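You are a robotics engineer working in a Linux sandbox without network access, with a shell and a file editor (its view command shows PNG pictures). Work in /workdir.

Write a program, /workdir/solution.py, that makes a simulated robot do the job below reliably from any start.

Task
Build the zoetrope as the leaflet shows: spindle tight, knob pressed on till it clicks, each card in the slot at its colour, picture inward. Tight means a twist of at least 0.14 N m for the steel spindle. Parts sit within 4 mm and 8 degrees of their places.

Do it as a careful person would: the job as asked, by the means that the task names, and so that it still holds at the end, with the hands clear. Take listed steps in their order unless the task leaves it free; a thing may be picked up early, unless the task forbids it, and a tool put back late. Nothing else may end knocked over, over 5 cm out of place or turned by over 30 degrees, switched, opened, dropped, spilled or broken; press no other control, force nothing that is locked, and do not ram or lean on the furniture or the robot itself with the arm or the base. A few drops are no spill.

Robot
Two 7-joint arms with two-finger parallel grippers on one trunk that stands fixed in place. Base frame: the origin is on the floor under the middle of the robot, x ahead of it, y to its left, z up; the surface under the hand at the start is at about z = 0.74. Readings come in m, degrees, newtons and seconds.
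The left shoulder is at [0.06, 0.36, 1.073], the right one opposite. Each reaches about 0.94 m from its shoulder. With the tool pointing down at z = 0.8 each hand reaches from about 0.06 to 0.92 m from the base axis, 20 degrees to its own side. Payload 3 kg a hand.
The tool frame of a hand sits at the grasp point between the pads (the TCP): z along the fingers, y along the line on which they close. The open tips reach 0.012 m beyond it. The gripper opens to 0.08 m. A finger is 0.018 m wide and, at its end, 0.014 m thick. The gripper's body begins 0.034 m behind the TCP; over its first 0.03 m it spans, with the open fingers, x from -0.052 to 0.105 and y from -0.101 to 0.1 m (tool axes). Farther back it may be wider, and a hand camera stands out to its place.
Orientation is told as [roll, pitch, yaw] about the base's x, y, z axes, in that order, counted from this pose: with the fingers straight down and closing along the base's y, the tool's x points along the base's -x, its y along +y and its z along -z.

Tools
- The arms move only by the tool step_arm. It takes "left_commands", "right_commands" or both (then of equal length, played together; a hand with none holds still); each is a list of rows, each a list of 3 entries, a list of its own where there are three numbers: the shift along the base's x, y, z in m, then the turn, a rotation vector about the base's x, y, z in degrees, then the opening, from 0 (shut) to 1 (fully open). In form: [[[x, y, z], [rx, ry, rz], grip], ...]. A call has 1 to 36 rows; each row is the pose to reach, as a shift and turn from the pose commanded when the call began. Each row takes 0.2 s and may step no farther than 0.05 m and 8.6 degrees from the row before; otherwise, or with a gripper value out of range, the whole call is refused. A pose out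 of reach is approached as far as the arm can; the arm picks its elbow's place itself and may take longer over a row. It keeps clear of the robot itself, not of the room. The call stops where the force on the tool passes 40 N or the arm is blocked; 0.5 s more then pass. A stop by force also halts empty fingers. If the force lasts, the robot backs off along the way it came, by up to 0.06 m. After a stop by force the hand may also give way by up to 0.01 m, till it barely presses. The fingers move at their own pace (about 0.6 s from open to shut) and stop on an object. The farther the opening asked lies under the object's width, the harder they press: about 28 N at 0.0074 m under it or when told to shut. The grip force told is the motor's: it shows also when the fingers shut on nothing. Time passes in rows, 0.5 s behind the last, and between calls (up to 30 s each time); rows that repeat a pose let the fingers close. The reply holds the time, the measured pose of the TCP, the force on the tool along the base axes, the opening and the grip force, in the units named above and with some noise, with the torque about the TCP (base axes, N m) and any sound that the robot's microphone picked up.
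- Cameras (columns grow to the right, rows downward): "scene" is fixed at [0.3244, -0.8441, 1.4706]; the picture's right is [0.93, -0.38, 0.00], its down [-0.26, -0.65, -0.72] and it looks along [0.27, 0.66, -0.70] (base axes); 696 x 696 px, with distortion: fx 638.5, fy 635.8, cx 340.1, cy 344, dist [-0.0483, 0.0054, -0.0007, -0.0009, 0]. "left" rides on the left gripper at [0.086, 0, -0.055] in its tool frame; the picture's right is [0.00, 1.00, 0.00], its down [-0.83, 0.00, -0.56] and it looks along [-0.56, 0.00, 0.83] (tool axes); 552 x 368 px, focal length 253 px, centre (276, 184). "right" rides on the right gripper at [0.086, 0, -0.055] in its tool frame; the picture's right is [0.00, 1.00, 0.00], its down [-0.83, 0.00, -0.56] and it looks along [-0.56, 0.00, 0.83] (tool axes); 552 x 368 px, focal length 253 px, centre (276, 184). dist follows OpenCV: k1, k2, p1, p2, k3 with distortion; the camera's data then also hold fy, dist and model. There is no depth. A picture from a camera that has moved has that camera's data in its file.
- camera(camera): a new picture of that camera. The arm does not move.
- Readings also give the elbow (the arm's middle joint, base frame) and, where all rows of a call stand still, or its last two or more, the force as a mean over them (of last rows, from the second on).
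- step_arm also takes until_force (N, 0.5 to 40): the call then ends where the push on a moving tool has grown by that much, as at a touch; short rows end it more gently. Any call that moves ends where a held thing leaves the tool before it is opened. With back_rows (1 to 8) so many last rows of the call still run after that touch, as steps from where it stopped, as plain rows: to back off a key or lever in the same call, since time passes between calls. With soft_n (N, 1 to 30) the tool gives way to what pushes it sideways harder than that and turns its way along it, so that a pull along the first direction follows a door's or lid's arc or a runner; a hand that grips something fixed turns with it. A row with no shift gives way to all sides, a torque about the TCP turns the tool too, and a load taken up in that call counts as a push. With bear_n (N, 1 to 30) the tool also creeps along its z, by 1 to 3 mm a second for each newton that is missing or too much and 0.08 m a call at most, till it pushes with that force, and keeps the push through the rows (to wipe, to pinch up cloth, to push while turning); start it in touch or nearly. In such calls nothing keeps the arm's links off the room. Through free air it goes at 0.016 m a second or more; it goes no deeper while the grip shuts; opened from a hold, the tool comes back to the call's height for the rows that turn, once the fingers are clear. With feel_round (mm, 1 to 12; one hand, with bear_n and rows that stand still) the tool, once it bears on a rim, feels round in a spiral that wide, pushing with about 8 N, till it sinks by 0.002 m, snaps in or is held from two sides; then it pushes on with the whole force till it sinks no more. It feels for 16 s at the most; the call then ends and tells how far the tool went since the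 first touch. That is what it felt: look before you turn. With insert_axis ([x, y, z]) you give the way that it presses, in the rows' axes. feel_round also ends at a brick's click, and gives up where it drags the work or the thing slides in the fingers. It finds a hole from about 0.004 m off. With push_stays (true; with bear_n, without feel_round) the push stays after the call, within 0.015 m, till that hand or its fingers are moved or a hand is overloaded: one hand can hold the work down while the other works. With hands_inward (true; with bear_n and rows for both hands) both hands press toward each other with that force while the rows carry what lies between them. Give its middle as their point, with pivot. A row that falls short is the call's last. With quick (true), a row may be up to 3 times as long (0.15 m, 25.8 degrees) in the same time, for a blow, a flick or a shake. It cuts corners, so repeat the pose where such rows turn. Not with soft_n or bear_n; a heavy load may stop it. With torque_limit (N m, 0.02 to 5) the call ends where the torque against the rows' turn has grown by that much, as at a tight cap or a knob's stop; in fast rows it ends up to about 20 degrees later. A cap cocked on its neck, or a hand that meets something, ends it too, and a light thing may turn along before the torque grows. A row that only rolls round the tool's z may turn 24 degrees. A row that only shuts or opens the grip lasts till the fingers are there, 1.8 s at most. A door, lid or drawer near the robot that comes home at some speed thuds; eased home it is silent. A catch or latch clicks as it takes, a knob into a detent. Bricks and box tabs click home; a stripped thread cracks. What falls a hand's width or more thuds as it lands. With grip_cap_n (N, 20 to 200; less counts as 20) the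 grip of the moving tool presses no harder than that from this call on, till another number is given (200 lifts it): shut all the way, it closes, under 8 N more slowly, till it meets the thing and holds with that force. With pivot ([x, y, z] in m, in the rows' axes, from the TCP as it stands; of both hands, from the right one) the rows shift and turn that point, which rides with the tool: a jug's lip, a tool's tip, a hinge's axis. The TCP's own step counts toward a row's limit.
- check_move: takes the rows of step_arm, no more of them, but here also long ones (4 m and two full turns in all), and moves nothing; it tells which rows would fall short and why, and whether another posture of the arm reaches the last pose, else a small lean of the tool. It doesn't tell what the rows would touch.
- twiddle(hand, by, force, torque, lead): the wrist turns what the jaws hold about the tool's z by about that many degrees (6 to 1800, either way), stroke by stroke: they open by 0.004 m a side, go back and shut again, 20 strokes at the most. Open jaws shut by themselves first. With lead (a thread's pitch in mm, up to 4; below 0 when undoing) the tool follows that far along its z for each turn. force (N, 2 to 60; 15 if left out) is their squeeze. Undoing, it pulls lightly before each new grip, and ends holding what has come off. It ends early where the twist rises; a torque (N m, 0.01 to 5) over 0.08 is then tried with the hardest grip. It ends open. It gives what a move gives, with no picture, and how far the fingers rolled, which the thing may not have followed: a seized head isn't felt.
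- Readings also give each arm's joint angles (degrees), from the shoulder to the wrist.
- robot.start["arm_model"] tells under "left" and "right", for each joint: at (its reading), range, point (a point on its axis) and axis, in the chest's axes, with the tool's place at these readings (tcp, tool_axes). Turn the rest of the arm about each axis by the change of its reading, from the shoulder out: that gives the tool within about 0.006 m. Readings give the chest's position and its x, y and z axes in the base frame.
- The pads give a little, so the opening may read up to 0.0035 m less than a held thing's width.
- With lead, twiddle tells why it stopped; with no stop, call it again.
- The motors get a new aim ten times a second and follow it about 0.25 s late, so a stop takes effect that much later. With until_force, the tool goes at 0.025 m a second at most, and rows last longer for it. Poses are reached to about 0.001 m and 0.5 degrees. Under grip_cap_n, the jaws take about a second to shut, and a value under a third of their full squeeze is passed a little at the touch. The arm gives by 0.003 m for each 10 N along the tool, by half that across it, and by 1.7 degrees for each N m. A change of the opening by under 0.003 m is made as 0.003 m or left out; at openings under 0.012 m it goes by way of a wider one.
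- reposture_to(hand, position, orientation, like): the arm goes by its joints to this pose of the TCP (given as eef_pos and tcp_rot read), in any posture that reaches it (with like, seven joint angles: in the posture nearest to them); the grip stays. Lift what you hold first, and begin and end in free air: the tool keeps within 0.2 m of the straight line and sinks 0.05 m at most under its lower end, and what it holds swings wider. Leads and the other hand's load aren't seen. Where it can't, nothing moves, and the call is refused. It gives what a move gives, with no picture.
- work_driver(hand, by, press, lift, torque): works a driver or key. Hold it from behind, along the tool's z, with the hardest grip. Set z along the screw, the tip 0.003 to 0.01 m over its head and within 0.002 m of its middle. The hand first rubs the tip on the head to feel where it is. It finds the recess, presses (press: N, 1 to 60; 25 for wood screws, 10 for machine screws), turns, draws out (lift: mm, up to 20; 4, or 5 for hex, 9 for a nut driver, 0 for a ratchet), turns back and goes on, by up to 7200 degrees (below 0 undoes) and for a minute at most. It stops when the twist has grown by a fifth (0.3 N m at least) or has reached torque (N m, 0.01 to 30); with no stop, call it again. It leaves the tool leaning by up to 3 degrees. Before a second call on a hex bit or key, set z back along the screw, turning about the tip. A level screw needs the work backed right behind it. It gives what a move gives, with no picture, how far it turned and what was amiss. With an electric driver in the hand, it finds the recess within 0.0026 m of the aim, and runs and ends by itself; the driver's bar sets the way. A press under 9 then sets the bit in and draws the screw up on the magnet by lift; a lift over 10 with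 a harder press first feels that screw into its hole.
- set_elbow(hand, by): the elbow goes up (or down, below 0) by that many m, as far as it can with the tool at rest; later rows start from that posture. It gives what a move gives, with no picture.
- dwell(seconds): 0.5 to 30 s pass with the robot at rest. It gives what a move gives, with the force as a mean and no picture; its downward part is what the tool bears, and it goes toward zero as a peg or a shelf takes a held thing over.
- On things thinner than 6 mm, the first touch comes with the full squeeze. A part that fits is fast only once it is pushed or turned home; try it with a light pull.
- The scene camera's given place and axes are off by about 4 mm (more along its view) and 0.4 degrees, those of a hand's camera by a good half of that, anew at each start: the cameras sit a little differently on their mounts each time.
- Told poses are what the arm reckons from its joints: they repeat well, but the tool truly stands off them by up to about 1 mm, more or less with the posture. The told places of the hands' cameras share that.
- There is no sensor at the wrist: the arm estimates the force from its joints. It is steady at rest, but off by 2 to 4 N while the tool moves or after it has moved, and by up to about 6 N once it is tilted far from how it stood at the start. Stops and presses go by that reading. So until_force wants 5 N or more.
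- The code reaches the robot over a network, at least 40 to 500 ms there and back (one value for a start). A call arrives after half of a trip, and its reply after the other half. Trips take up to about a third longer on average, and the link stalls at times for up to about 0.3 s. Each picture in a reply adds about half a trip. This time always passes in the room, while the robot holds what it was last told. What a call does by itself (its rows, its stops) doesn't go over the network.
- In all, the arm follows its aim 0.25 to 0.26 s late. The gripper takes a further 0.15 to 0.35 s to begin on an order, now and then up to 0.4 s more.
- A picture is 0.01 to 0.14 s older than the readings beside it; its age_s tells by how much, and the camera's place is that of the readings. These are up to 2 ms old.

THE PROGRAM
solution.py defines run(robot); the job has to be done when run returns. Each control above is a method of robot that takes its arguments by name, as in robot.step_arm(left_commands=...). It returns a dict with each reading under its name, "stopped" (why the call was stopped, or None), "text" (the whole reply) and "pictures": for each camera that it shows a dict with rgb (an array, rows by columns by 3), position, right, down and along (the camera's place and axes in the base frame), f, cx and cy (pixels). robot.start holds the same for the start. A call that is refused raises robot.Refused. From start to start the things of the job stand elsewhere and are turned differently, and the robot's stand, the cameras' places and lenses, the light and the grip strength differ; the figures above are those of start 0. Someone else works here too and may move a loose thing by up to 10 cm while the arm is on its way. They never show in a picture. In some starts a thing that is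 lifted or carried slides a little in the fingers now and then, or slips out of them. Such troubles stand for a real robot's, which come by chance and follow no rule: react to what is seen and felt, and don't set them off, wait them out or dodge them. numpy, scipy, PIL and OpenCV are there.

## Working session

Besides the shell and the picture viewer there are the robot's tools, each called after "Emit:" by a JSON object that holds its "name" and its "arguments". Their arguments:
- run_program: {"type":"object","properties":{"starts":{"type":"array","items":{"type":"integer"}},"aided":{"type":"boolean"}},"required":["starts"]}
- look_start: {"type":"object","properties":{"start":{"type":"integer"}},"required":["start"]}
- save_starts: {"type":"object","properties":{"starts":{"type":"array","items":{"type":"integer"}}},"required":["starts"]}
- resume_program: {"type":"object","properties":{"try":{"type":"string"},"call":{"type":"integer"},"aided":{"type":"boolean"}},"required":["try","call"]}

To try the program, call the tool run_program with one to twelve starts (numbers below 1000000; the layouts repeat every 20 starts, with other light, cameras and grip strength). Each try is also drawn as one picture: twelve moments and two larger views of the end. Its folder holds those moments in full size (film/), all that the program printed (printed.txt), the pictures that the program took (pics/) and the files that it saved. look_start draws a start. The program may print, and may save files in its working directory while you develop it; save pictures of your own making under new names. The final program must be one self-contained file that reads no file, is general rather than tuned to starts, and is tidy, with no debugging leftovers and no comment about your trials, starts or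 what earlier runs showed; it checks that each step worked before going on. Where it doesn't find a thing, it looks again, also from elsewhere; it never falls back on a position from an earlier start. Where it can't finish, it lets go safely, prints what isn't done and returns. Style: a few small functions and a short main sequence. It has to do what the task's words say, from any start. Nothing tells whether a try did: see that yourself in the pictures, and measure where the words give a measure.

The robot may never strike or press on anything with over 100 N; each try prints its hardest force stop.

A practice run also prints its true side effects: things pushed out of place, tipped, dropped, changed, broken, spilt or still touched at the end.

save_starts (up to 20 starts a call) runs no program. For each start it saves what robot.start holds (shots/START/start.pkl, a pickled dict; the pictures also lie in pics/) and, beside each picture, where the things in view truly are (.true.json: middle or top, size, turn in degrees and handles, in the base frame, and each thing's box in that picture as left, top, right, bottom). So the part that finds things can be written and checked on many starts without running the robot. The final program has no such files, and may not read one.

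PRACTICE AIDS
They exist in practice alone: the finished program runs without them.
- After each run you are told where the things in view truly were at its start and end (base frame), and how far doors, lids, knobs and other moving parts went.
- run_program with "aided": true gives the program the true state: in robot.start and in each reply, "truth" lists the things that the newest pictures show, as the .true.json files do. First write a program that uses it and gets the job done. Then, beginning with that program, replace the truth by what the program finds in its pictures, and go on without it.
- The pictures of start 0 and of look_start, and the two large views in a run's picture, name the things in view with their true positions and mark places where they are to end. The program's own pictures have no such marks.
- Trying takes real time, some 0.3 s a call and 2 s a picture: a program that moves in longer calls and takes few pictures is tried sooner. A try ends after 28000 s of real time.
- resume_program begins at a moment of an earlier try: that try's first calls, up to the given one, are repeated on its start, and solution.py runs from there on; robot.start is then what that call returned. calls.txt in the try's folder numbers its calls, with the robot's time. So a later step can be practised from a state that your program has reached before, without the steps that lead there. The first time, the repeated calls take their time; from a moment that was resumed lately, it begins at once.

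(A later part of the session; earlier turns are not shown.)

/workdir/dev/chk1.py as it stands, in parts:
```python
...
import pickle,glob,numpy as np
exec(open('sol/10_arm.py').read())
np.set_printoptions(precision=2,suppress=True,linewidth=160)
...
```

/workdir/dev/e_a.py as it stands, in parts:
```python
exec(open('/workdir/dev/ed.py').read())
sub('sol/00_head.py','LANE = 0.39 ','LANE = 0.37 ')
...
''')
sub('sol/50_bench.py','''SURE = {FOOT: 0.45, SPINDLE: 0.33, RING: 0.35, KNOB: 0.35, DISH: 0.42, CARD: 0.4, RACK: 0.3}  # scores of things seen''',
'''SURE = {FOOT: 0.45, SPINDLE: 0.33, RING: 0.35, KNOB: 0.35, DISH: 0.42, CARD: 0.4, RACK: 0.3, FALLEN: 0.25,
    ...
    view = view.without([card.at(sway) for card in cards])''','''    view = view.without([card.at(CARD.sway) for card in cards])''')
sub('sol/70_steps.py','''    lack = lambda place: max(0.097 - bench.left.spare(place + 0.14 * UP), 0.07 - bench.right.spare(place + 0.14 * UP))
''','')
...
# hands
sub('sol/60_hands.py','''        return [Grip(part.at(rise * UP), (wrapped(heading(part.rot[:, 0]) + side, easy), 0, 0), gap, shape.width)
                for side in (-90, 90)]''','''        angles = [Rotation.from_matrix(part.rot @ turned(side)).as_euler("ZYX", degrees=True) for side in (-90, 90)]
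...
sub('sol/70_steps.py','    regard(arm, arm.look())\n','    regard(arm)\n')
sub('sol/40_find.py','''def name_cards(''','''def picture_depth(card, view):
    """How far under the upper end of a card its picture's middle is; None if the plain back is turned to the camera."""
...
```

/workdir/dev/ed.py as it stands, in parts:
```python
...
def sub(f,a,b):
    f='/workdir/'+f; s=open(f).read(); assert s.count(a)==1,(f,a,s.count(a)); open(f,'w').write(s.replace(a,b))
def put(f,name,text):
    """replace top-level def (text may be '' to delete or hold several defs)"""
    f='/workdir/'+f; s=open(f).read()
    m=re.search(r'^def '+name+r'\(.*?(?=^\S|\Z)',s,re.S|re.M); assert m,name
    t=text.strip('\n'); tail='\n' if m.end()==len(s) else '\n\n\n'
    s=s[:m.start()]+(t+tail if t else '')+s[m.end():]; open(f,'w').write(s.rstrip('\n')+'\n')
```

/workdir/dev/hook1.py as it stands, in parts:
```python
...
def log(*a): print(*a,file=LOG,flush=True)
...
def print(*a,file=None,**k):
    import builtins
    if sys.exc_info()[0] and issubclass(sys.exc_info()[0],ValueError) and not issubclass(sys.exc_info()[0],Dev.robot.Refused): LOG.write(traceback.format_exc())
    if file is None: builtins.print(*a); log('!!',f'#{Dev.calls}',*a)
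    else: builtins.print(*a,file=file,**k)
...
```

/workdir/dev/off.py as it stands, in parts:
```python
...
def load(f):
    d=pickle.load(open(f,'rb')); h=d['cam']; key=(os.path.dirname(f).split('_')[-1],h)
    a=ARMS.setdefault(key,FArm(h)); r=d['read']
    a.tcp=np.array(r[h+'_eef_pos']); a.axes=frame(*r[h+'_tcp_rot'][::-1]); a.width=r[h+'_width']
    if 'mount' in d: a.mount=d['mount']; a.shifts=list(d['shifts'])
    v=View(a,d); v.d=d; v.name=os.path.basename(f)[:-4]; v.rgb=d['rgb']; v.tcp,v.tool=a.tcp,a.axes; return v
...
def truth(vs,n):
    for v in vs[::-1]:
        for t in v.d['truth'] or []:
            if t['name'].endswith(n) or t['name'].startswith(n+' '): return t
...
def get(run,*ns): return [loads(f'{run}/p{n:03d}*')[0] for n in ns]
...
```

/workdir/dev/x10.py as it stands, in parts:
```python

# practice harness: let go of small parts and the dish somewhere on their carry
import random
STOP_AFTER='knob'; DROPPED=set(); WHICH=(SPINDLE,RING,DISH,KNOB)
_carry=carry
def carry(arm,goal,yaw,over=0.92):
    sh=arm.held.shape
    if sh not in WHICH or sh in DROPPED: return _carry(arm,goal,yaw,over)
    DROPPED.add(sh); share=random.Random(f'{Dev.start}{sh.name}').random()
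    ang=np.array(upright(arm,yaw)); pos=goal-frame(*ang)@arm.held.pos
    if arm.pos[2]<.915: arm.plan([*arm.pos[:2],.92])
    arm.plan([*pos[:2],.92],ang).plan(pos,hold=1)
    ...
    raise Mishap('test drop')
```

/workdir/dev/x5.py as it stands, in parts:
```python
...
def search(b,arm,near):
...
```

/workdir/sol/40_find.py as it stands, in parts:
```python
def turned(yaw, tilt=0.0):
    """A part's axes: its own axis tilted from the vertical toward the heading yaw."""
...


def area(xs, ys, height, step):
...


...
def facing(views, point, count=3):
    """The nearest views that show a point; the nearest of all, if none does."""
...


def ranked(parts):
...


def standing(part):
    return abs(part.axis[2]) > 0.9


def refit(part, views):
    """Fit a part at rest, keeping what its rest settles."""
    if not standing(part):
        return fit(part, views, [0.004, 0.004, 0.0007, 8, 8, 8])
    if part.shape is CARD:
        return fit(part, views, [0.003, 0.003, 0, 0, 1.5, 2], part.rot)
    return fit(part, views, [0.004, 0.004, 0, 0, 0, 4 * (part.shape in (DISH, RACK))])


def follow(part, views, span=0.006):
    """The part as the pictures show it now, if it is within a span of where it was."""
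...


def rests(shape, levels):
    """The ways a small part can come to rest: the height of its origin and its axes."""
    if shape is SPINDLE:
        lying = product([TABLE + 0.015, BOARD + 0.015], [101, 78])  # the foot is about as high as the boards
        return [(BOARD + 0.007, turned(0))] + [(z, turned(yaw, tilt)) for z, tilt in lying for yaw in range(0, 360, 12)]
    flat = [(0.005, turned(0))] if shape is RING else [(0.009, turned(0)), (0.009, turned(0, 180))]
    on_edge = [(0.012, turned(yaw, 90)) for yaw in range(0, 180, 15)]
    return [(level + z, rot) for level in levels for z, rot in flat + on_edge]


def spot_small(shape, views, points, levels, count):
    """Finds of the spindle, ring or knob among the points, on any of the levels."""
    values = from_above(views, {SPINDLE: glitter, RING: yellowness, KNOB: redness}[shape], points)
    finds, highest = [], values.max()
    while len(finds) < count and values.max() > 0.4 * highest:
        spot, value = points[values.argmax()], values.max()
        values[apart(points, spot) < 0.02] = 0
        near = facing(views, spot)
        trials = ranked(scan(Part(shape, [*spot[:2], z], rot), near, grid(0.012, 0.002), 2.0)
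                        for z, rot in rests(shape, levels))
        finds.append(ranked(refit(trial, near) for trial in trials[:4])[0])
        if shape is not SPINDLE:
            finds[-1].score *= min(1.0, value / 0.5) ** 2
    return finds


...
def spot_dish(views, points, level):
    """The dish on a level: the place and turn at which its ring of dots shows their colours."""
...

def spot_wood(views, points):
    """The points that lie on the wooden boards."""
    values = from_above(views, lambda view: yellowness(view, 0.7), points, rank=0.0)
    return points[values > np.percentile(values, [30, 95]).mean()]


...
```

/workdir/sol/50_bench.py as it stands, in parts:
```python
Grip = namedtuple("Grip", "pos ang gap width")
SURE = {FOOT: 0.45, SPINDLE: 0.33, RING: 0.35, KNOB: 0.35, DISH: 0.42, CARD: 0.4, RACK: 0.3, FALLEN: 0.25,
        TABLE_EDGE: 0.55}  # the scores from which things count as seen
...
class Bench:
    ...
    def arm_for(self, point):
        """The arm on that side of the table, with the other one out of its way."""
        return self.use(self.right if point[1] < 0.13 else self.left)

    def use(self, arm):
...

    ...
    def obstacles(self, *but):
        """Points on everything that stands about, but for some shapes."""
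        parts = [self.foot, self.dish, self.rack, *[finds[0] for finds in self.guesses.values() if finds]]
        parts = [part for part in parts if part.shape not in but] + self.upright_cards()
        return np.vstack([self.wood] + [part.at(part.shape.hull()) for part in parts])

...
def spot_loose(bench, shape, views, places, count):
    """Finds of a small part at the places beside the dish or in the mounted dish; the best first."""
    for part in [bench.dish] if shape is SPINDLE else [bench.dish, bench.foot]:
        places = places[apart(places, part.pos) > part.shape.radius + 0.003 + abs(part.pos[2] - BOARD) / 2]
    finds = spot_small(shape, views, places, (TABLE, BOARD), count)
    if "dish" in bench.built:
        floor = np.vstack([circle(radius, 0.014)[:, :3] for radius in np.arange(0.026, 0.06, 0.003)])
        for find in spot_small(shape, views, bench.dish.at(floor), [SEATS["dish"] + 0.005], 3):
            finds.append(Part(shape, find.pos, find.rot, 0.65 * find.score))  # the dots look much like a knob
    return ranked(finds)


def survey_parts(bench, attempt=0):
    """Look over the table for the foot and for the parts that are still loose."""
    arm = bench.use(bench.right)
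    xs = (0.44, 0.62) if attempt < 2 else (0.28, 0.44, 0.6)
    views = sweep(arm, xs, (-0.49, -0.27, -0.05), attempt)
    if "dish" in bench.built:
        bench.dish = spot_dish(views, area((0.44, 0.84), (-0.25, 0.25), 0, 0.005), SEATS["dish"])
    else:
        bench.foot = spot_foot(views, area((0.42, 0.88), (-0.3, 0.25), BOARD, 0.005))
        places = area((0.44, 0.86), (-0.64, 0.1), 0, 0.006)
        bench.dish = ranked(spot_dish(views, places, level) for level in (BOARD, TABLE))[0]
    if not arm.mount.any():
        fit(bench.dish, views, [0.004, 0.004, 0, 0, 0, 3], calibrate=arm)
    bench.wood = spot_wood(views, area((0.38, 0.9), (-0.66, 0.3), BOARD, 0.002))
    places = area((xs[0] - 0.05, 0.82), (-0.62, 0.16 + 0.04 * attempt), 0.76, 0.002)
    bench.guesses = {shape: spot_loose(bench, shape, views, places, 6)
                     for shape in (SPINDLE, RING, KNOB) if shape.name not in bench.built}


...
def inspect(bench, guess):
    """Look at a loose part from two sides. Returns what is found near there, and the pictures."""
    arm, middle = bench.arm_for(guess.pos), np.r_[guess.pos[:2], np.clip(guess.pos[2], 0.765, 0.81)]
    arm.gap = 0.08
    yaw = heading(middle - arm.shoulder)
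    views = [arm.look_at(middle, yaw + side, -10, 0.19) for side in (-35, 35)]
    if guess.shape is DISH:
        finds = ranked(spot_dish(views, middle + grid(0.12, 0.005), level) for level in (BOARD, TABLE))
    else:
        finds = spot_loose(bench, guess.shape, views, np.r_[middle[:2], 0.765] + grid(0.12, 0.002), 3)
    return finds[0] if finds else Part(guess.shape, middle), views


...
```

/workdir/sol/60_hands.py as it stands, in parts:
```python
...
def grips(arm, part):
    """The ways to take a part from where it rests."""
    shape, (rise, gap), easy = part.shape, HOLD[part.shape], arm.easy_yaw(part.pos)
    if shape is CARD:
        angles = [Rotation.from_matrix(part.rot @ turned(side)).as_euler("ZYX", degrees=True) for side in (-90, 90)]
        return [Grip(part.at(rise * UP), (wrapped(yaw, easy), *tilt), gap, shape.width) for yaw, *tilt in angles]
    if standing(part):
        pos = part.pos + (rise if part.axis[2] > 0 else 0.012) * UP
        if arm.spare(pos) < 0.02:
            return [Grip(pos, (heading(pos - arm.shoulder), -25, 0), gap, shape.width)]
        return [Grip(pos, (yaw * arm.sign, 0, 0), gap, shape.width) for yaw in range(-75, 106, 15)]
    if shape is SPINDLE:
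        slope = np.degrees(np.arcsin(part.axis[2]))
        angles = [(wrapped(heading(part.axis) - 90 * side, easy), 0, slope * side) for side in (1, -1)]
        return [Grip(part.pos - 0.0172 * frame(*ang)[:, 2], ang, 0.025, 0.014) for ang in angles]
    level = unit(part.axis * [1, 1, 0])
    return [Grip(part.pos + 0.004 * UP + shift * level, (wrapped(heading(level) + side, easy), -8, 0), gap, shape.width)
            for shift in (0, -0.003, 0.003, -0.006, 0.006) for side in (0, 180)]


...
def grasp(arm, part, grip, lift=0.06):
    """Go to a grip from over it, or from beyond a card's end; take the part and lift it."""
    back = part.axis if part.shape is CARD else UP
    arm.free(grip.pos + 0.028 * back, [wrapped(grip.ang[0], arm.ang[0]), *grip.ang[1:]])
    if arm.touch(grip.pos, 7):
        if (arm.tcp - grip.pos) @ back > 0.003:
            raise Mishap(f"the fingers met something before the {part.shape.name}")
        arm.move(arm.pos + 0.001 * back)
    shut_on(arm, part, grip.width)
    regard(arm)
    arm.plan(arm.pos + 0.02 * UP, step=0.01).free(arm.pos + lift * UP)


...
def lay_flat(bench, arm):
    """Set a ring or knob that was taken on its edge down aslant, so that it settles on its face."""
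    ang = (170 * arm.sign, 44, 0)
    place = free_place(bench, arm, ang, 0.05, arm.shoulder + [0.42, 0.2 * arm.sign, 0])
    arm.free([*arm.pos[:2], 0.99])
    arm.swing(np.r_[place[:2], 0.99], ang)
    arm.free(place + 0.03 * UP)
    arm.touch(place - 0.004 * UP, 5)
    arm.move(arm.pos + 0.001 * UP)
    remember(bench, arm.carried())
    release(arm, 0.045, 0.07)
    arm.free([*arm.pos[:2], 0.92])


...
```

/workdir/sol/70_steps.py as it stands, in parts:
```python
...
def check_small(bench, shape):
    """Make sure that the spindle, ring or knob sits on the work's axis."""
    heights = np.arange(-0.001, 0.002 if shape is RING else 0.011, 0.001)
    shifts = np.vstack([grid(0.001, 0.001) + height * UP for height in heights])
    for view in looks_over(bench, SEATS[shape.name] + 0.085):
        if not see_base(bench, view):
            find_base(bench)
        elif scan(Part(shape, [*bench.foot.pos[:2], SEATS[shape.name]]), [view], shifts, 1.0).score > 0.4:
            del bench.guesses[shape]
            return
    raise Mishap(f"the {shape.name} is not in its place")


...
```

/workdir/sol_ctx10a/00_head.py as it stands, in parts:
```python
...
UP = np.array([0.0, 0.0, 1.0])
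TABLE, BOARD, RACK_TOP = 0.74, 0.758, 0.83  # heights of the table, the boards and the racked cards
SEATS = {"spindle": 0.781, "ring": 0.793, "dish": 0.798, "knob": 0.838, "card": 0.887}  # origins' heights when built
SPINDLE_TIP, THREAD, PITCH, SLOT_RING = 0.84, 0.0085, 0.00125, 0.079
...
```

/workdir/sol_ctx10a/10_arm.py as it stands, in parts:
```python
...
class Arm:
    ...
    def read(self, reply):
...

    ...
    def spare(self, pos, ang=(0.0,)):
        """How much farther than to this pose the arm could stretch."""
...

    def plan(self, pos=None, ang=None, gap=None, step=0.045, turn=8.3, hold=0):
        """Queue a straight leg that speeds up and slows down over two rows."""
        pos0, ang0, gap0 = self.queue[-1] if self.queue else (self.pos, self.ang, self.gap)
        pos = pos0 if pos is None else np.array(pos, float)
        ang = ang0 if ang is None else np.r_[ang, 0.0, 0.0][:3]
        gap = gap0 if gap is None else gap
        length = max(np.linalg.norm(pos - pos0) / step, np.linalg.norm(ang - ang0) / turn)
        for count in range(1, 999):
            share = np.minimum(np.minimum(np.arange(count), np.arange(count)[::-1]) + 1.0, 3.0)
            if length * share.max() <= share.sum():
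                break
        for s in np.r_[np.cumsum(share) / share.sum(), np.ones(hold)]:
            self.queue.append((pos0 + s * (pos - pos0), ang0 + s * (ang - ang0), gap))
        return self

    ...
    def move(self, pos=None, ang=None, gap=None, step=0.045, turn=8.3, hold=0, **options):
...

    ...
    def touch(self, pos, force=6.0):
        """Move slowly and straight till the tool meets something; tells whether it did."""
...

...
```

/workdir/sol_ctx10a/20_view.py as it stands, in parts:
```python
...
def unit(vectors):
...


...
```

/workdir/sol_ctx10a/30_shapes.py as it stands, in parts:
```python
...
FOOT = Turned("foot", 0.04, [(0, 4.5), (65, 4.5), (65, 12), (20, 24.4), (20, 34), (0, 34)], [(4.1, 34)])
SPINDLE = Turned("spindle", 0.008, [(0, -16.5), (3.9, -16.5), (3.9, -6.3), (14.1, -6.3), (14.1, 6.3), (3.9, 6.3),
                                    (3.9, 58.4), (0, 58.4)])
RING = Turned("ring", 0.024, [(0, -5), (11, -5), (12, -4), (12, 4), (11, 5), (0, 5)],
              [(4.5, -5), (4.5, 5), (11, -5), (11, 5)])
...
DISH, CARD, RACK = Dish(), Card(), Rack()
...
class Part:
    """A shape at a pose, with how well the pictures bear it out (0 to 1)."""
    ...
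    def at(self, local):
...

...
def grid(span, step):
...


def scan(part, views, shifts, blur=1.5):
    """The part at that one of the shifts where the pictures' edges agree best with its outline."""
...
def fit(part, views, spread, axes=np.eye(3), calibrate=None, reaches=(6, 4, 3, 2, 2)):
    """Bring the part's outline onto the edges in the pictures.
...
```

```bash
cd /workdir; cat sol/*.py > /tmp/clean.py
for s in 200 202 205 206 208 210 211 213 215 217; do grep -h DROP runs/051_start$s/log.txt | sed "s/^/$s /" | cut -c1-170; done; echo; for s in 205 210 217; do echo "--- $s"; sed -n '/DROP spindle/,$p' runs/051_start$s/log.txt | grep -v "swing\|text\|foot \[\|dish \[\|^      ring\|^      knob" | cut -c1-175 | head -24; done
```

```text
200 DROP spindle 3 35 [ 0.537 -0.283  0.92 ] -> ([0.524, -0.324, 0.796], -72.0, 0) foot [ 0.6045 -0.0189  0.74  ]
200 DROP ring 6 20 [ 0.5561 -0.2835  0.9206] -> ([0.53, -0.431, 0.763], 91.0, 0) foot [ 0.605  -0.0178  0.74  ]
200 DROP dish 5 26 [ 0.667  -0.2598  0.92  ] -> ([0.683, -0.326, 0.773], -116.0, 0) foot [ 0.6048 -0.0174  0.74  ]
200 DROP knob 8 18 [ 0.5974 -0.1023  0.9198] -> None foot [ 0.6048 -0.0174  0.74  ]
202 DROP spindle 9 15 [0.5789 0.031  0.867 ] -> ([0.713, 0.0, 0.751], 76.0, 101) foot [0.5783 0.0306 0.74  ]
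202 DROP ring 4 13 [ 0.5677 -0.0084  0.9198] -> ([0.523, -0.152, 0.752], -24.0, 90) foot [0.5787 0.03   0.74  ]
202 DROP dish 8 16 [0.5808 0.0158 0.9198] -> ([0.619, -0.121, 0.765], 4.0, 7) foot [0.5772 0.03   0.74  ]
205 DROP spindle 2 35 [ 0.5691 -0.2449  0.9204] -> ([0.553, -0.282, 0.796], -115.0, 0) foot [0.6792 0.0161 0.74  ]
206 DROP spindle 27 35 [ 0.6243 -0.0199  0.9202] -> ([0.573, -0.134, 0.751], 175.0, 101) foot [ 0.6243 -0.0189  0.74  ]
206 DROP ring 1 14 [ 0.6696 -0.2401  0.9198] -> ([0.698, -0.371, 0.763], 33.0, 0) foot [ 0.6238 -0.0208  0.74  ]
206 DROP dish 7 17 [ 0.6288 -0.1086  0.9201] -> ([0.636, -0.271, 0.766], 42.0, 8) foot [ 0.6238 -0.0217  0.74  ]
208 DROP spindle 16 36 [ 0.5929 -0.0524  0.9199] -> ([0.578, -0.093, 0.778], 16.0, 0) foot [0.6353 0.0646 0.74  ]
210 DROP spindle 30 36 [0.6524 0.0299 0.8666] -> ([0.671, 0.09, 0.759], 167.0, 80) foot [0.6526 0.03   0.74  ]
211 DROP spindle 20 35 [ 0.589  -0.1085  0.9203] -> ([0.559, -0.203, 0.751], -64.0, 101) foot [ 0.6013 -0.0502  0.74  ]
211 DROP ring 2 12 [ 0.5846 -0.1268  0.9197] -> ([0.557, -0.253, 0.745], 142.0, 0) foot [ 0.6028 -0.0504  0.74  ]
211 DROP dish 9 16 [ 0.6024 -0.0499  0.9199] -> ([0.637, -0.15, 0.772], -2.0, 11) foot [ 0.6025 -0.0505  0.74  ]
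213 DROP spindle 4 36 [ 0.5324 -0.2285  0.9202] -> ([0.534, -0.264, 0.796], -86.0, 0) foot [ 0.5343 -0.0009  0.74  ]
215 DROP spindle 25 36 [ 0.6306 -0.0081  0.9203] -> ([0.601, -0.135, 0.751], -161.0, 101) foot [0.6407 0.0099 0.74  ]
215 DROP ring 4 20 [ 0.5139 -0.3107  0.92  ] -> ([0.458, -0.516, 0.745], 163.0, 0) foot [0.6402 0.0101 0.74  ]
215 DROP dish 1 14 [ 0.6565 -0.1768  0.9194] -> ([0.666, -0.289, 0.773], 75.0, 0) foot [0.6401 0.0102 0.74  ]
215 DROP knob 5 15 [ 0.6128 -0.0717  0.9196] -> None foot [0.6401 0.0102 0.74  ]
217 DROP spindle 9 15 [0.6392 0.0395 0.8671] -> ([0.645, 0.043, 0.811], 72.0, 15) foot [0.6389 0.04   0.74  ]

--- 205
!! #96 spindle: test drop
!! #102 spindle: the spindle is not in its place
   #109 p41 inspect spindle [ 0.5597 -0.2764  0.765 ] s0.26 err[  6.7   5.6 -10. ] tilt0
   #113 p43 inspect spindle [ 0.5599 -0.2765  0.765 ] s0.28 err[  6.9   5.5 -10. ] tilt0
      spindle [ 0.5532 -0.2824  0.765 ] s0.37 err[  0.2  -0.4 -10. ] tilt0 [0.31, 0.28, 0.24, 0.23, 0.2]
   #131 p51 inspect spindle [ 0.5602 -0.2764  0.765 ] s0.28 err[  7.2   5.6 -10. ] tilt0
   #135 p53 inspect spindle [ 0.56   -0.2763  0.765 ] s0.29 err[  7.    5.7 -10. ] tilt0
   #139 p55 inspect spindle [ 0.4168 -0.4424  0.7564] s0.25 err[-125.7 -142.2  -40.1] tilt0
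   #143 p57 inspect spindle [ 0.4157 -0.4484  0.755 ] s0.24 err[-133.3 -146.9  -34.5] tilt0
      spindle [ 0.5536 -0.2826  0.765 ] s0.37 err[  0.6  -0.6 -10. ] tilt0 [0.27, 0.21, 0.2, 0.16, 0.16]
   #165 p68 inspect spindle [ 0.5598 -0.2763  0.765 ] s0.29 err[  6.8   5.7 -10. ] tilt0
   #169 p70 inspect spindle [ 0.5535 -0.2823  0.765 ] s0.37 err[  0.5  -0.3 -10. ] tilt0
   #174 p71 shut_on spindle [ 0.5535 -0.2822  0.765 ] s0.38 err[  0.5   0.8 -10. ] tilt0 w0.0076 ang[0. 0. 0.] held[ 0.   0.  36.8]
   #175 p72 regard err[  0.5   0.7 -10. ] tilt0 -> spindle [ 0.5535 -0.2823  0.765 ] s0.00 err[  0.5   0.7 -10. ] tilt0 0.22 d [0. 0. 0.] pitch 0.0
   #179 p73 regard err[-0.4  0.4 -9.7] tilt0 -> spindle [0.6678 0.0017 0.8344] s0.00 err[-5.1 -5.4 -8.9] tilt0 0.41 d [-18.9   0.   -4.1] pitch 32.7
!! #184 spindle: the spindle has swivelled in the fingers
!! #191 spindle: the spindle is not in its place
   #196 p78 inspect spindle [ 0.4455 -0.2566  0.765 ] s0.30 err[-4.5 -6.6  8. ] tilt0
   #200 p80 inspect spindle [ 0.4456 -0.2563  0.765 ] s0.31 err[-4.4 -6.3  8. ] tilt0
      spindle [ 0.4498 -0.2498  0.765 ] s0.32 err[-0.2  0.2  8. ] tilt0 [0.32, 0.25, 0.24, 0.24, 0.2]
   #216 p88 inspect spindle [ 0.5436 -0.2162  0.7557] s0.32 err[ 86.1  14.9 -27.5] tilt0
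   #220 p90 inspect spindle [ 0.5442 -0.2164  0.7549] s0.30 err[ 86.5  14.7 -28.1] tilt0
   #224 p92 inspect spindle [ 0.5446 -0.2178  0.7543] s0.31 err[ 83.1  14.7 -22.4] tilt0
   #228 p94 inspect spindle [ 0.4422 -0.2473  0.765 ] s0.31 err[-7.8  2.7  8. ] tilt0
--- 210
!! #82 spindle: test drop
!! #92 spindle: the spindle is not in its place
   #97 p35 inspect spindle [ 0.4935 -0.4026  0.7555] s0.30 err[-175.3 -472.3   -8.2] tilt80
   #101 p37 inspect spindle [ 0.4939 -0.4034  0.7554] s0.29 err[-174.6 -473.3   -9.1] tilt80
      spindle [0.6731 0.1102 0.7574] s0.46 err[-0.2 -0.3  2.4] tilt80 [0.43, 0.3, 0.27, 0.24, 0.23]
   #117 p45 inspect spindle [0.6737 0.1107 0.7558] s0.56 err[0.2 0.2 0.5] tilt80
      REACH 121 right row 2 (row 2: the arm is stretched; short by 0.004 m and 0.0 degrees) [0.6729, 0.1127, 0.7992] [-11.5, 0.0, -7.7] [38.2, 80.9, 5.4, 25.2, -13.2, 82.8, 49
!! #121 spindle: the right arm does not reach
!! #128 spindle: the spindle is not in its place
   #133 p51 inspect spindle [0.6737 0.1105 0.7557] s0.57 err[0.  0.1 1.1] tilt80
      REACH 136 right row 1 (row 1: the arm is stretched; short by 0.018 m and 1.0 degrees) [0.6724, 0.1129, 0.8177] [-12.1, -0.1, -7.2] [42.8, 76.6, -9.7, 30.7, 1.1, 81.7, 46
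!! #136 spindle: the right arm does not reach
!! #143 spindle: the spindle is not in its place
   #148 p57 inspect spindle [0.6737 0.1106 0.7561] s0.56 err[0.1 0.1 1.1] tilt80
   #153 p58 shut_on spindle [0.6734 0.1104 0.7565] s0.61 err[-0.   0.9  1.3] tilt80 w0.0132 ang[ -7.   0. -10.] held[-0.  -0.  17.4]
   #154 p59 regard err[-0.   1.   1.3] tilt80 -> spindle [0.6735 0.1105 0.7565] s0.00 err[-0.   1.   1.3] tilt80 0.56 d [0. 0. 0.] pitch 67.3
      REACH 156 right row 5 (row 5: the arm is stretched; short by 0.028 m and 0.0 degrees) [0.6728, 0.1127, 0.9584] [-10.1, 0.0, -6.7] [41.0, 67.6, -5.5, 26.4, -2.0, 93.2, 45
!! #156 spindle: the right arm does not reach
      REACH 157 right row 1 (row 1: the arm is stretched; short by 0.03 m and 0.0 degrees) [0.6716, 0.1121, 0.9698] [-10.0, -0.1, -6.7] [41.2, 66.3, -5.9, 27.1, -1.7, 93.7, 45
!! #157 spindle: the right arm does not reach
      REACH 158 right row 1 (row 1: the arm is stretched; short by 0.011 m and 0.0 degrees) [0.6702, 0.1109, 0.9902] [-9.7, -0.4, -6.7] [41.4, 63.8, -6.2, 28.8, -1.6, 94.1, 45
!! #158 spindle: the right arm does not reach
!! #166 Not done: spindle, screwing, tightening, ring, dish, knob, click, red, orange, yellow, green, teal, blue, purple, pink, brown, grey, white, black
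end 338.4 166 502.12153458595276
--- 217
!! #115 spindle: test drop
!! #123 spindle: the spindle is not in its place
   #130 p43 inspect spindle [ 0.5252 -0.2112  0.7549] s0.07 err[-130.1 -271.7  -61.5] tilt15
   #134 p45 inspect spindle [ 0.5072 -0.1776  0.7561] s0.26 err[-141.8 -241.2  -53.4] tilt15
      spindle [ 0.4751 -0.4063  0.755 ] s0.32 err[-168.4 -428.7  -52.3] tilt15 [0.31, 0.28, 0.28, 0.27, 0.19]
   #150 p53 inspect spindle [ 0.4621 -0.3924  0.7735] s0.33 err[-184.8 -415.4  -31.3] tilt15
   #154 p55 inspect spindle [ 0.5152 -0.3957  0.7563] s0.37 err[-112.2 -432.1  -64.2] tilt15
   #160 p57 inspect spindle [0.6304 0.1029 0.7738] s0.26 err[-31.6  48.1 -41.2] tilt15
   #164 p59 inspect spindle [0.6279 0.1024 0.7742] s0.27 err[-33.6  47.1 -41. ] tilt15
      spindle [ 0.5852 -0.4177  0.765 ] s0.33 err[ -59.8 -460.7  -25. ] tilt15 [0.33, 0.31, 0.31, 0.19, 0.14]
   #188 p70 inspect spindle [ 0.4824 -0.3181  0.7551] s0.27 err[-141.8 -364.2  -55.9] tilt15
   #192 p72 inspect spindle [ 0.4949 -0.3196  0.7548] s0.26 err[-129.3 -365.6  -56.2] tilt15
   #196 p74 inspect spindle [ 0.514  -0.3959  0.7548] s0.32 err[-115.3 -429.2  -66.3] tilt15
   #200 p76 inspect spindle [ 0.4745 -0.3979  0.7555] s0.34 err[-170.  -420.4  -51.2] tilt15
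   #204 p78 inspect spindle [ 0.5146 -0.3964  0.7557] s0.36 err[-113.8 -430.1  -64.3] tilt15
   #208 p80 inspect spindle [ 0.4755 -0.3971  0.755 ] s0.34 err[-167.1 -419.3  -55. ] tilt15
      spindle [ 0.4743 -0.4044  0.7545] s0.31 err[-168.3 -426.6  -55. ] tilt15 [0.31, 0.3, 0.29, 0.29, 0.18]
!! #226 spindle: the spindle is not to be found
== screwing #228 t430.2 real632
!! #234 screwing: the fingers missed the spindle
!! #241 screwing: the fingers missed the spindle
!! #248 screwing: the fingers missed the spindle
!! #255 screwing: the fingers missed the spindle
!! #262 screwing: the fingers missed the spindle
```

```bash
cd /workdir; sed -n '/DROP ring/,/DROP dish/p' runs/051_start202/log.txt | grep -v "text\|foot \[\|^      " | cut -c1-190 | head -14; grep "STOP\|swing" runs/051_start202/log.txt | sed -n 8,22p | cut -c1-140; python3 - <<'E'
import re,glob,numpy as np
T={};F={}
for f in glob.glob('/workdir/runs/0[45]*/log.txt'):
    for l in open(f):
        m=re.search(r'inspect (\w+) \[.*?\] s([\d.]+) err\[(.*?)\]',l)
        if m:
            e=np.linalg.norm([float(x) for x in m[3].split()]); (T if e<3 else F if e>25 else {}).setdefault(m[1],[]).append(float(m[2]))
for k in T: print(k,'true',len(T[k]),np.percentile(T[k],[0,5,20,50]).round(2),'false',len(F.get(k,[])),np.percentile(F.get(k,[0]),[50,90,100]).round(2))
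E
cat > dev/t_ck.py <<'E'
exec(open('dev/off.py').read())
heights=np.arange(-.001,.011,.001); shifts=np.vstack([grid(.001,.001)+h*UP for h in heights]); out=[]
for r in sorted(glob.glob('runs/04[34]*'))+['runs/051_start217']:
    fs=sorted(glob.glob(r+'/p*_looks_over.pkl'))
    for f in fs[:1] if '051' not in r else fs:
        v=load(f); foot=follow(Part(FOOT,np.r_[truth([v],'foot')['centre'][:2],TABLE]),[v])
        s=scan(Part(SPINDLE,[*foot.pos[:2],SEATS['spindle']]),[v],shifts,1.0).score
        out.append(round(float(s),2)) if '051' not in r else print(f,round(s,2),truth([v],'spindle'))
print(sorted(out))
E
python3 dev/t_ck.py | cut -c1-200
```

```text
!! #296 ring: test drop
!! #302 ring: the ring is not in its place
   #308 p84 inspect ring [ 0.5226 -0.1514  0.7533] s0.65 err[-0.4  0.6  1.3] tilt90
   #312 p86 inspect ring [ 0.5224 -0.1513  0.7534] s0.71 err[-0.6  0.7  1.4] tilt90
   #317 p87 shut_on ring [ 0.5228 -0.1508  0.7528] s0.72 err[-0.2  1.2  0.8] tilt90 w0.0226 ang[70. -8.  0.] held[6.6 0.  2.9]
   #318 p88 regard err[-0.1  1.2  0.8] tilt90 -> ring [ 0.5229 -0.1508  0.7528] s0.00 err[-0.1  1.2  0.8] tilt90 0.32 d [0. 0. 0.] pitch -94.9
!! #323 ring: the right arm stopped in row 9 (right hand): the force on the tool passed its limit at 40 N (the readings are from after the stop); the commanded pose is now the measured one
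   #341 p90 inspect ring [ 0.4505 -0.1     0.745 ] s0.81 err[0.5 1.  0. ] tilt0
   #346 p91 shut_on ring [ 0.4508 -0.1003  0.745 ] s0.84 err[ 0.8 -0.3  0. ] tilt0 w0.0229 ang[0. 0. 0.] held[-0.1 -0.   8.8]
   #347 p92 regard err[ 0.8 -0.1 -0. ] tilt0 -> ring [ 0.4508 -0.1001  0.745 ] s0.00 err[ 0.8 -0.1 -0. ] tilt0 0.68 d [0. 0. 0.] pitch -0.1
   #352 p93 regard err[ 0.5  0.7 -0.8] tilt0 -> ring [0.5765 0.0297 0.8692] s0.00 err[ 0.5  0.7 -0.8] tilt0 0.68 d [0. 0. 0.] pitch -0.1
   #355 p93 lower ring [0.5776 0.0302 0.8004] s0.00 err[ 0.6  0.2 -0.6] tilt0 above0.2 F[ 0.3 -0.1  0.9]
== dish #359 t848.1 real970
   #363 p96 inspect dish [ 0.6873 -0.3898  0.758 ] s0.82 err[0.3 0.2 0. ] tilt0
      swing 110 l [0.5  0.15 0.99] [ -57   31   56  139   80   79 -155] hand_over
      swing 119 r [ 0.38 -0.38  0.99] [ -3 -36   0 165   0  50  -3] park
      swing 120 l [0.5  0.04 1.04] [ 14   1  22 122  -1  57 -44] hand_over
      swing 121 l [0.5  0.04 1.04] [ 15   1  21 122  -1  57  36] hand_over
      swing 135 l [0.38 0.38 0.99] [ -5 -36   1 165   1  50  -5] park
      swing 155 r [ 0.46 -0.01  1.03] [ 30   0  11 125   0  55  26] go
      swing 172 l [0.38 0.38 0.99] [ -5 -36   2 165   1  50  -4] park
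      swing 173 l [0.5  0.15 0.99] [ -57   32   57  139   80   79 -155] hand_over
      swing 182 r [ 0.38 -0.38  0.99] [ -3 -36   0 165   0  50  -3] park
      swing 183 l [0.38 0.38 1.04] [ -4 -40   0 160   0  60  -4] hand_over
      swing 184 l [0.5  0.04 1.04] [ 33   1   3 122   0  57  36] hand_over
      swing 261 l [0.38 0.38 0.99] [ -4 -36   0 165   0  50  -4] park
      swing 284 r [ 0.46 -0.22  1.03] [ 20 -22   1 150  -9  44  46] go
      swing 321 r [ 0.45 -0.1   0.99] [-16 -21  53 154 -59  17 -77] lay_flat
      STOP 323 stopped in row 9 (right hand): the force on the tool passed its limit at 40 N (the readings are from after the stop); the com
spindle true 47 [0.39 0.46 0.49 0.6 ] false 107 [0.28 0.33 0.37]
ring true 50 [0.48 0.57 0.7  0.76] false 0 [0. 0. 0.]
dish true 44 [0.19 0.28 0.82 0.83] false 6 [0.05 0.08 0.08]
knob true 7 [0.78 0.79 0.8  0.81] false 0 [0. 0. 0.]
runs/051_start217/p029_right_looks_over.pkl 0.01 {'name': 'steel spindle', 'centre': [0.572, -0.165, 0.76], 'size': [0.028, 0.028, 0.076], 'yaw': 104.0, 'tilt': 75, 'foot_top_z': [0.735, 0.786]}
runs/051_start217/p030_right_looks_over.pkl -0.01 {'name': 'steel spindle', 'centre': [0.572, -0.165, 0.76], 'size': [0.028, 0.028, 0.076], 'yaw': 104.0, 'tilt': 75, 'foot_top_z': [0.735, 0.786]}
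runs/051_start217/p031_right_looks_over.pkl 0.02 {'name': 'steel spindle', 'centre': [0.572, -0.165, 0.76], 'size': [0.028, 0.028, 0.076], 'yaw': 104.0, 'tilt': 75, 'foot_top_z': [0.735, 0.786]}
runs/051_start217/p039_left_looks_over.pkl 0.32 {'name': 'steel spindle', 'centre': [0.645, 0.043, 0.811], 'size': [0.028, 0.028, 0.076], 'yaw': 72.0, 'tilt': 15, 'foot_top_z': [0.769, 0.853]}
runs/051_start217/p040_left_looks_over.pkl 0.39 {'name': 'steel spindle', 'centre': [0.645, 0.043, 0.811], 'size': [0.028, 0.028, 0.076], 'yaw': 72.0, 'tilt': 15, 'foot_top_z': [0.769, 0.853]}
runs/051_start217/p041_left_looks_over.pkl 0.27 {'name': 'steel spindle', 'centre': [0.645, 0.043, 0.811], 'size': [0.028, 0.028, 0.076], 'yaw': 72.0, 'tilt': 15, 'foot_top_z': [0.769, 0.853]}
runs/051_start217/p090_right_looks_over.pkl 0.4 {'name': 'steel spindle', 'centre': [0.645, 0.043, 0.811], 'size': [0.028, 0.028, 0.076], 'yaw': 72.0, 'tilt': 15, 'foot_top_z': [0.769, 0.853]}
[0.54, 0.55, 0.56, 0.57, 0.57, 0.57, 0.57, 0.57, 0.58, 0.58, 0.58, 0.59, 0.59, 0.59, 0.59, 0.6, 0.62, 0.62, 0.63, 0.65]
```

```bash
cd /workdir; grep -n "pos\[:2\], " sol/*.py | grep -v "Part(" | cut -c1-170; python3 - <<'E'
exec(open('dev/ed.py').read())
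import re
# reach-aware rising
sub('sol/10_arm.py','''    def plan(self,''','''    def above(self, height):
        """The point over the tool at a height, or nearer to the shoulder if that is out of reach."""
        pos = np.r_[self.pos[:2], height]
        return pos + 1.2 * min(self.spare(pos, self.ang), 0) * unit((pos - self.shoulder) * [1, 1, 0])

    def plan(self,''')
for f in ('10_arm','60_hands','65_fallen','70_steps','90_main'):
    s=open(f'sol/{f}.py').read()
    s=re.sub(r'\[\*(self|arm)\.pos\[:2\], (over|0\.9\d|max\(self\.pos\[2\], [\d.]+\))\]',r'\1.above(\2)',s)
    open(f'sol/{f}.py','w').write(s)
sub('sol/50_bench.py','''        return self.use(self.right if point[1] < 0.13 else self.left)''','''        across = point[1] > 0.13 or point[1] > 0 and self.right.spare(point + 0.2 * UP) < 0
        return self.use(self.left if across else self.right)''')
# rests of the spindle
put('sol/40_find.py','rests','''
def rests(shape, level):
    """The ways a small part can come to rest on a level: the height of its origin and its axes."""
    if shape is SPINDLE:
        lying = [(level + 0.015, turned(yaw, tilt)) for tilt in (78, 101) for yaw in range(0, 360, 12)]
        return [(level + z, turned(0)) for z in (0.007, 0.017)] + lying  # its stub in a hole, or on the level
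    flat = [(0.005, turned(0))] if shape is RING else [(0.009, turned(0)), (0.009, turned(0, 180))]
    return [(level + z, rot) for z, rot in flat + [(0.012, turned(yaw, 90)) for yaw in range(0, 180, 15)]]
''')
sub('sol/40_find.py','''                        for z, rot in rests(shape, levels))''','''                        for level in levels for z, rot in rests(shape, level))''')
sub('sol/40_find.py','''    if part.shape is CARD:
        return fit(part, views, [0.003, 0.003, 0, 0, 1.5, 2], part.rot)
''','''    if part.shape is CARD:
        return fit(part, views, [0.003, 0.003, 0, 0, 1.5, 2], part.rot)
    if abs(part.axis[2]) < 0.9999:
        return fit(part, views, [0.004] * 3 + [4, 4, 4 * (part.shape is DISH)], reaches=(8, 6, 4, 3, 2, 2))
''')
sub('sol/40_find.py','''def spot_wood(''','''def tipped(part, tilt, yaw, rise):
    """A part tipped toward a heading and raised."""
    return Part(part.shape, part.pos + rise * UP, turned(yaw, tilt) @ turned(-yaw) @ part.rot)


def best_of(trials, views, span):
    """The best fit of a part near any of some poses."""
    trials = ranked(scan(trial, views, grid(span, 0.002), 2.0) for trial in trials)
    return ranked(refit(trial, views) for trial in trials[:4])[0]


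def spot_loose_dish(views, points):
    """The dish, flat on the table or the board or with one side up on something."""
    flats = [spot_dish(views, points, level) for level in (BOARD, TABLE)]
    flat = ranked(flats)[0]
    if flat.score > 0.72:
        return flat
    trials = [tipped(dish, tilt, yaw, DISH.radius * np.sin(np.radians(tilt)))
              for dish in flats for tilt in (4, 9, 15, 22, 30) for yaw in range(0, 360, 30)]
    aslant = best_of(trials, facing(views, flat.pos), 0.016)
    return aslant if aslant.score > flat.score + 0.05 else flat


def spot_wood(''')
sub('sol/40_find.py','''        near = facing(views, spot)
        trials = ranked(scan(Part(shape, [*spot[:2], z], rot), near, grid(0.012, 0.002), 2.0)
                        for level in levels for z, rot in rests(shape, level))
        finds.append(ranked(refit(trial, near) for trial in trials[:4])[0])
''','''        trials = [Part(shape, [*spot[:2], z], rot) for level in levels for z, rot in rests(shape, level)]
        finds.append(best_of(trials, facing(views, spot), 0.012))
''')
s=open('sol/40_find.py').read()
m=re.search(r'def tipped.*?(?=def spot_loose_dish)',s,re.S); s=s.replace(m[0],''); s=s.replace('def rests(',m[0]+'def rests('); open('sol/40_find.py','w').write(s)
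sub('sol/50_bench.py','bench.dish = ranked(spot_dish(views, places, level) for level in (BOARD, TABLE))[0]','bench.dish = spot_loose_dish(views, places)')
sub('sol/50_bench.py','places = area((0.44, 0.86), (-0.64, 0.1), 0, 0.006)\n        bench.dish = spot_loose_dish(views, places)','bench.dish = spot_loose_dish(views, area((0.42, 0.86), (-0.64, 0.16), 0, 0.006))')
sub('sol/50_bench.py','finds = ranked(spot_dish(views, middle + grid(0.12, 0.005), level) for level in (BOARD, TABLE))','finds = [spot_loose_dish(views, middle + grid(0.12, 0.005))]')
sub('sol/50_bench.py','''    if "dish" in bench.built:
        floor =''','''    if shape is SPINDLE:  # it may have fallen into the foot's hole
        loose = Part(SPINDLE, [*bench.foot.pos[:2], SEATS["spindle"] + THREAD])
        finds.append(best_of([tipped(loose, 12, yaw, 0) for yaw in range(0, 360, 30)], facing(views, loose.pos), 0.008))
    if "dish" in bench.built:
        floor =''')
sub('sol/50_bench.py','SPINDLE: 0.33,','SPINDLE: 0.38,')
sub('sol/50_bench.py','''        parts = [part for part in parts if part.shape not in but]''','''        if "spindle" in self.built:
            parts.append(Part(SPINDLE, [*self.foot.pos[:2], SEATS["spindle"]]))
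        parts = [part for part in parts if part.shape not in but]''')
# grips along a leaning axis
sub('sol/60_hands.py','''        pos = part.pos + (rise if part.axis[2] > 0 else 0.012) * UP
''','''        pos = part.at((rise if part.axis[2] > 0 else -0.012) * UP)
''')
sub('sol/60_hands.py','''        return [Grip(pos, (yaw * arm.sign, 0, 0), gap, shape.width) for yaw in range(-75, 106, 15)]
''','''        yaws = arm.sign * np.arange(-75, 106, 15)
        leans = [np.degrees(np.arctan(part.axis @ turned(yaw) / part.axis[2])) for yaw in yaws]
        return [Grip(pos, (yaw, pitch, -roll), gap, shape.width) for yaw, (pitch, roll, _) in zip(yaws, leans)]
''')
sub('sol/60_hands.py','back = part.axis if part.shape is CARD else UP','back = part.axis if part.shape is CARD or part.axis[2] > 0.85 else UP')
sub('sol/40_find.py','return abs(part.axis[2]) > 0.9','return abs(part.axis[2]) > 0.8')
sub('sol/60_hands.py','    arm.touch(place - 0.004 * UP, 5)\n','    arm.move(place - 0.004 * UP, step=0.002, until_force=5)\n')
sub('sol/70_steps.py','[view], shifts, 1.0).score > 0.4:','[view], shifts, 1.0).score > 0.45:')
E
grep -n "above(" sol/*.py | cut -c1-150; grep -n "standing(" sol/*.py | cut -c1-140
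```

```text
sol/10_arm.py:120:        high = np.r_[pos[:2], 1.04]
sol/10_arm.py:131:            self.free([*self.pos[:2], max(self.pos[2], 1.03)])
sol/10_arm.py:141:                self.plan([*self.pos[:2], over])
sol/10_arm.py:143:                self.plan([*pos[:2], over], ang, gap)
sol/10_arm.py:160:        self.free([*self.pos[:2], max(self.pos[2], 0.99)])
sol/50_bench.py:120:    arm, middle = bench.arm_for(guess.pos), np.r_[guess.pos[:2], np.clip(guess.pos[2], 0.765, 0.81)]
sol/60_hands.py:139:    arm.free([*arm.pos[:2], 0.99])
sol/60_hands.py:146:    arm.free([*arm.pos[:2], 0.92])
sol/65_fallen.py:123:    arm.plan(arm.pos + 0.02 * UP, step=0.01).free([*arm.pos[:2], 0.94])
sol/70_steps.py:67:            return arm.free([*arm.pos[:2], 0.92])
sol/70_steps.py:139:    arm.free([*arm.pos[:2], 0.91], gap=0.04)
sol/90_main.py:10:            arm.plan(arm.pos + 0.02 * UP, step=0.01).free([*arm.pos[:2], 0.94])
sol/10_arm.py:47:    def above(self, height):
sol/10_arm.py:136:            self.free(self.above(max(self.pos[2], 1.03)))
sol/10_arm.py:146:                self.plan(self.above(over))
sol/10_arm.py:165:        self.free(self.above(max(self.pos[2], 0.99)))
sol/40_find.py:37:def from_above(views, measure, points, rank=0.5):
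sol/40_find.py:101:    values = from_above(views, {SPINDLE: glitter, RING: yellowness, KNOB: redness}[shape], points)
sol/40_find.py:114:    red = from_above(views, lambda view: redness(view, 12), points)
sol/40_find.py:151:    values = from_above(views, lambda view: yellowness(view, 0.7), points, rank=0.0)
sol/60_hands.py:141:    arm.free(arm.above(0.99))
sol/60_hands.py:148:    arm.free(arm.above(0.92))
sol/60_hands.py:228:    rests = arm.touch(arm.pos - above() * UP)
sol/60_hands.py:230:        if above() > slack:
sol/60_hands.py:231:            rests = arm.touch(arm.pos - above() * UP, force)
sol/60_hands.py:232:    if above() > slack and arm.held.shape is not CARD:
sol/60_hands.py:235:        rests = arm.touch(arm.pos - above() * UP)
sol/60_hands.py:236:    if above() > slack:
sol/65_fallen.py:123:    arm.plan(arm.pos + 0.02 * UP, step=0.01).free(arm.above(0.94))
sol/70_steps.py:67:            return arm.free(arm.above(0.92))
sol/70_steps.py:139:    arm.free(arm.above(0.91), gap=0.04)
sol/90_main.py:10:            arm.plan(arm.pos + 0.02 * UP, step=0.01).free(arm.above(0.94))
sol/40_find.py:59:def standing(part):
sol/40_find.py:65:    if not standing(part):
sol/60_hands.py:21:    if standing(part):
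sol/60_hands.py:98:    if arm.looks and now.shape is SPINDLE and standing(before) and now.score < 0.45:
```

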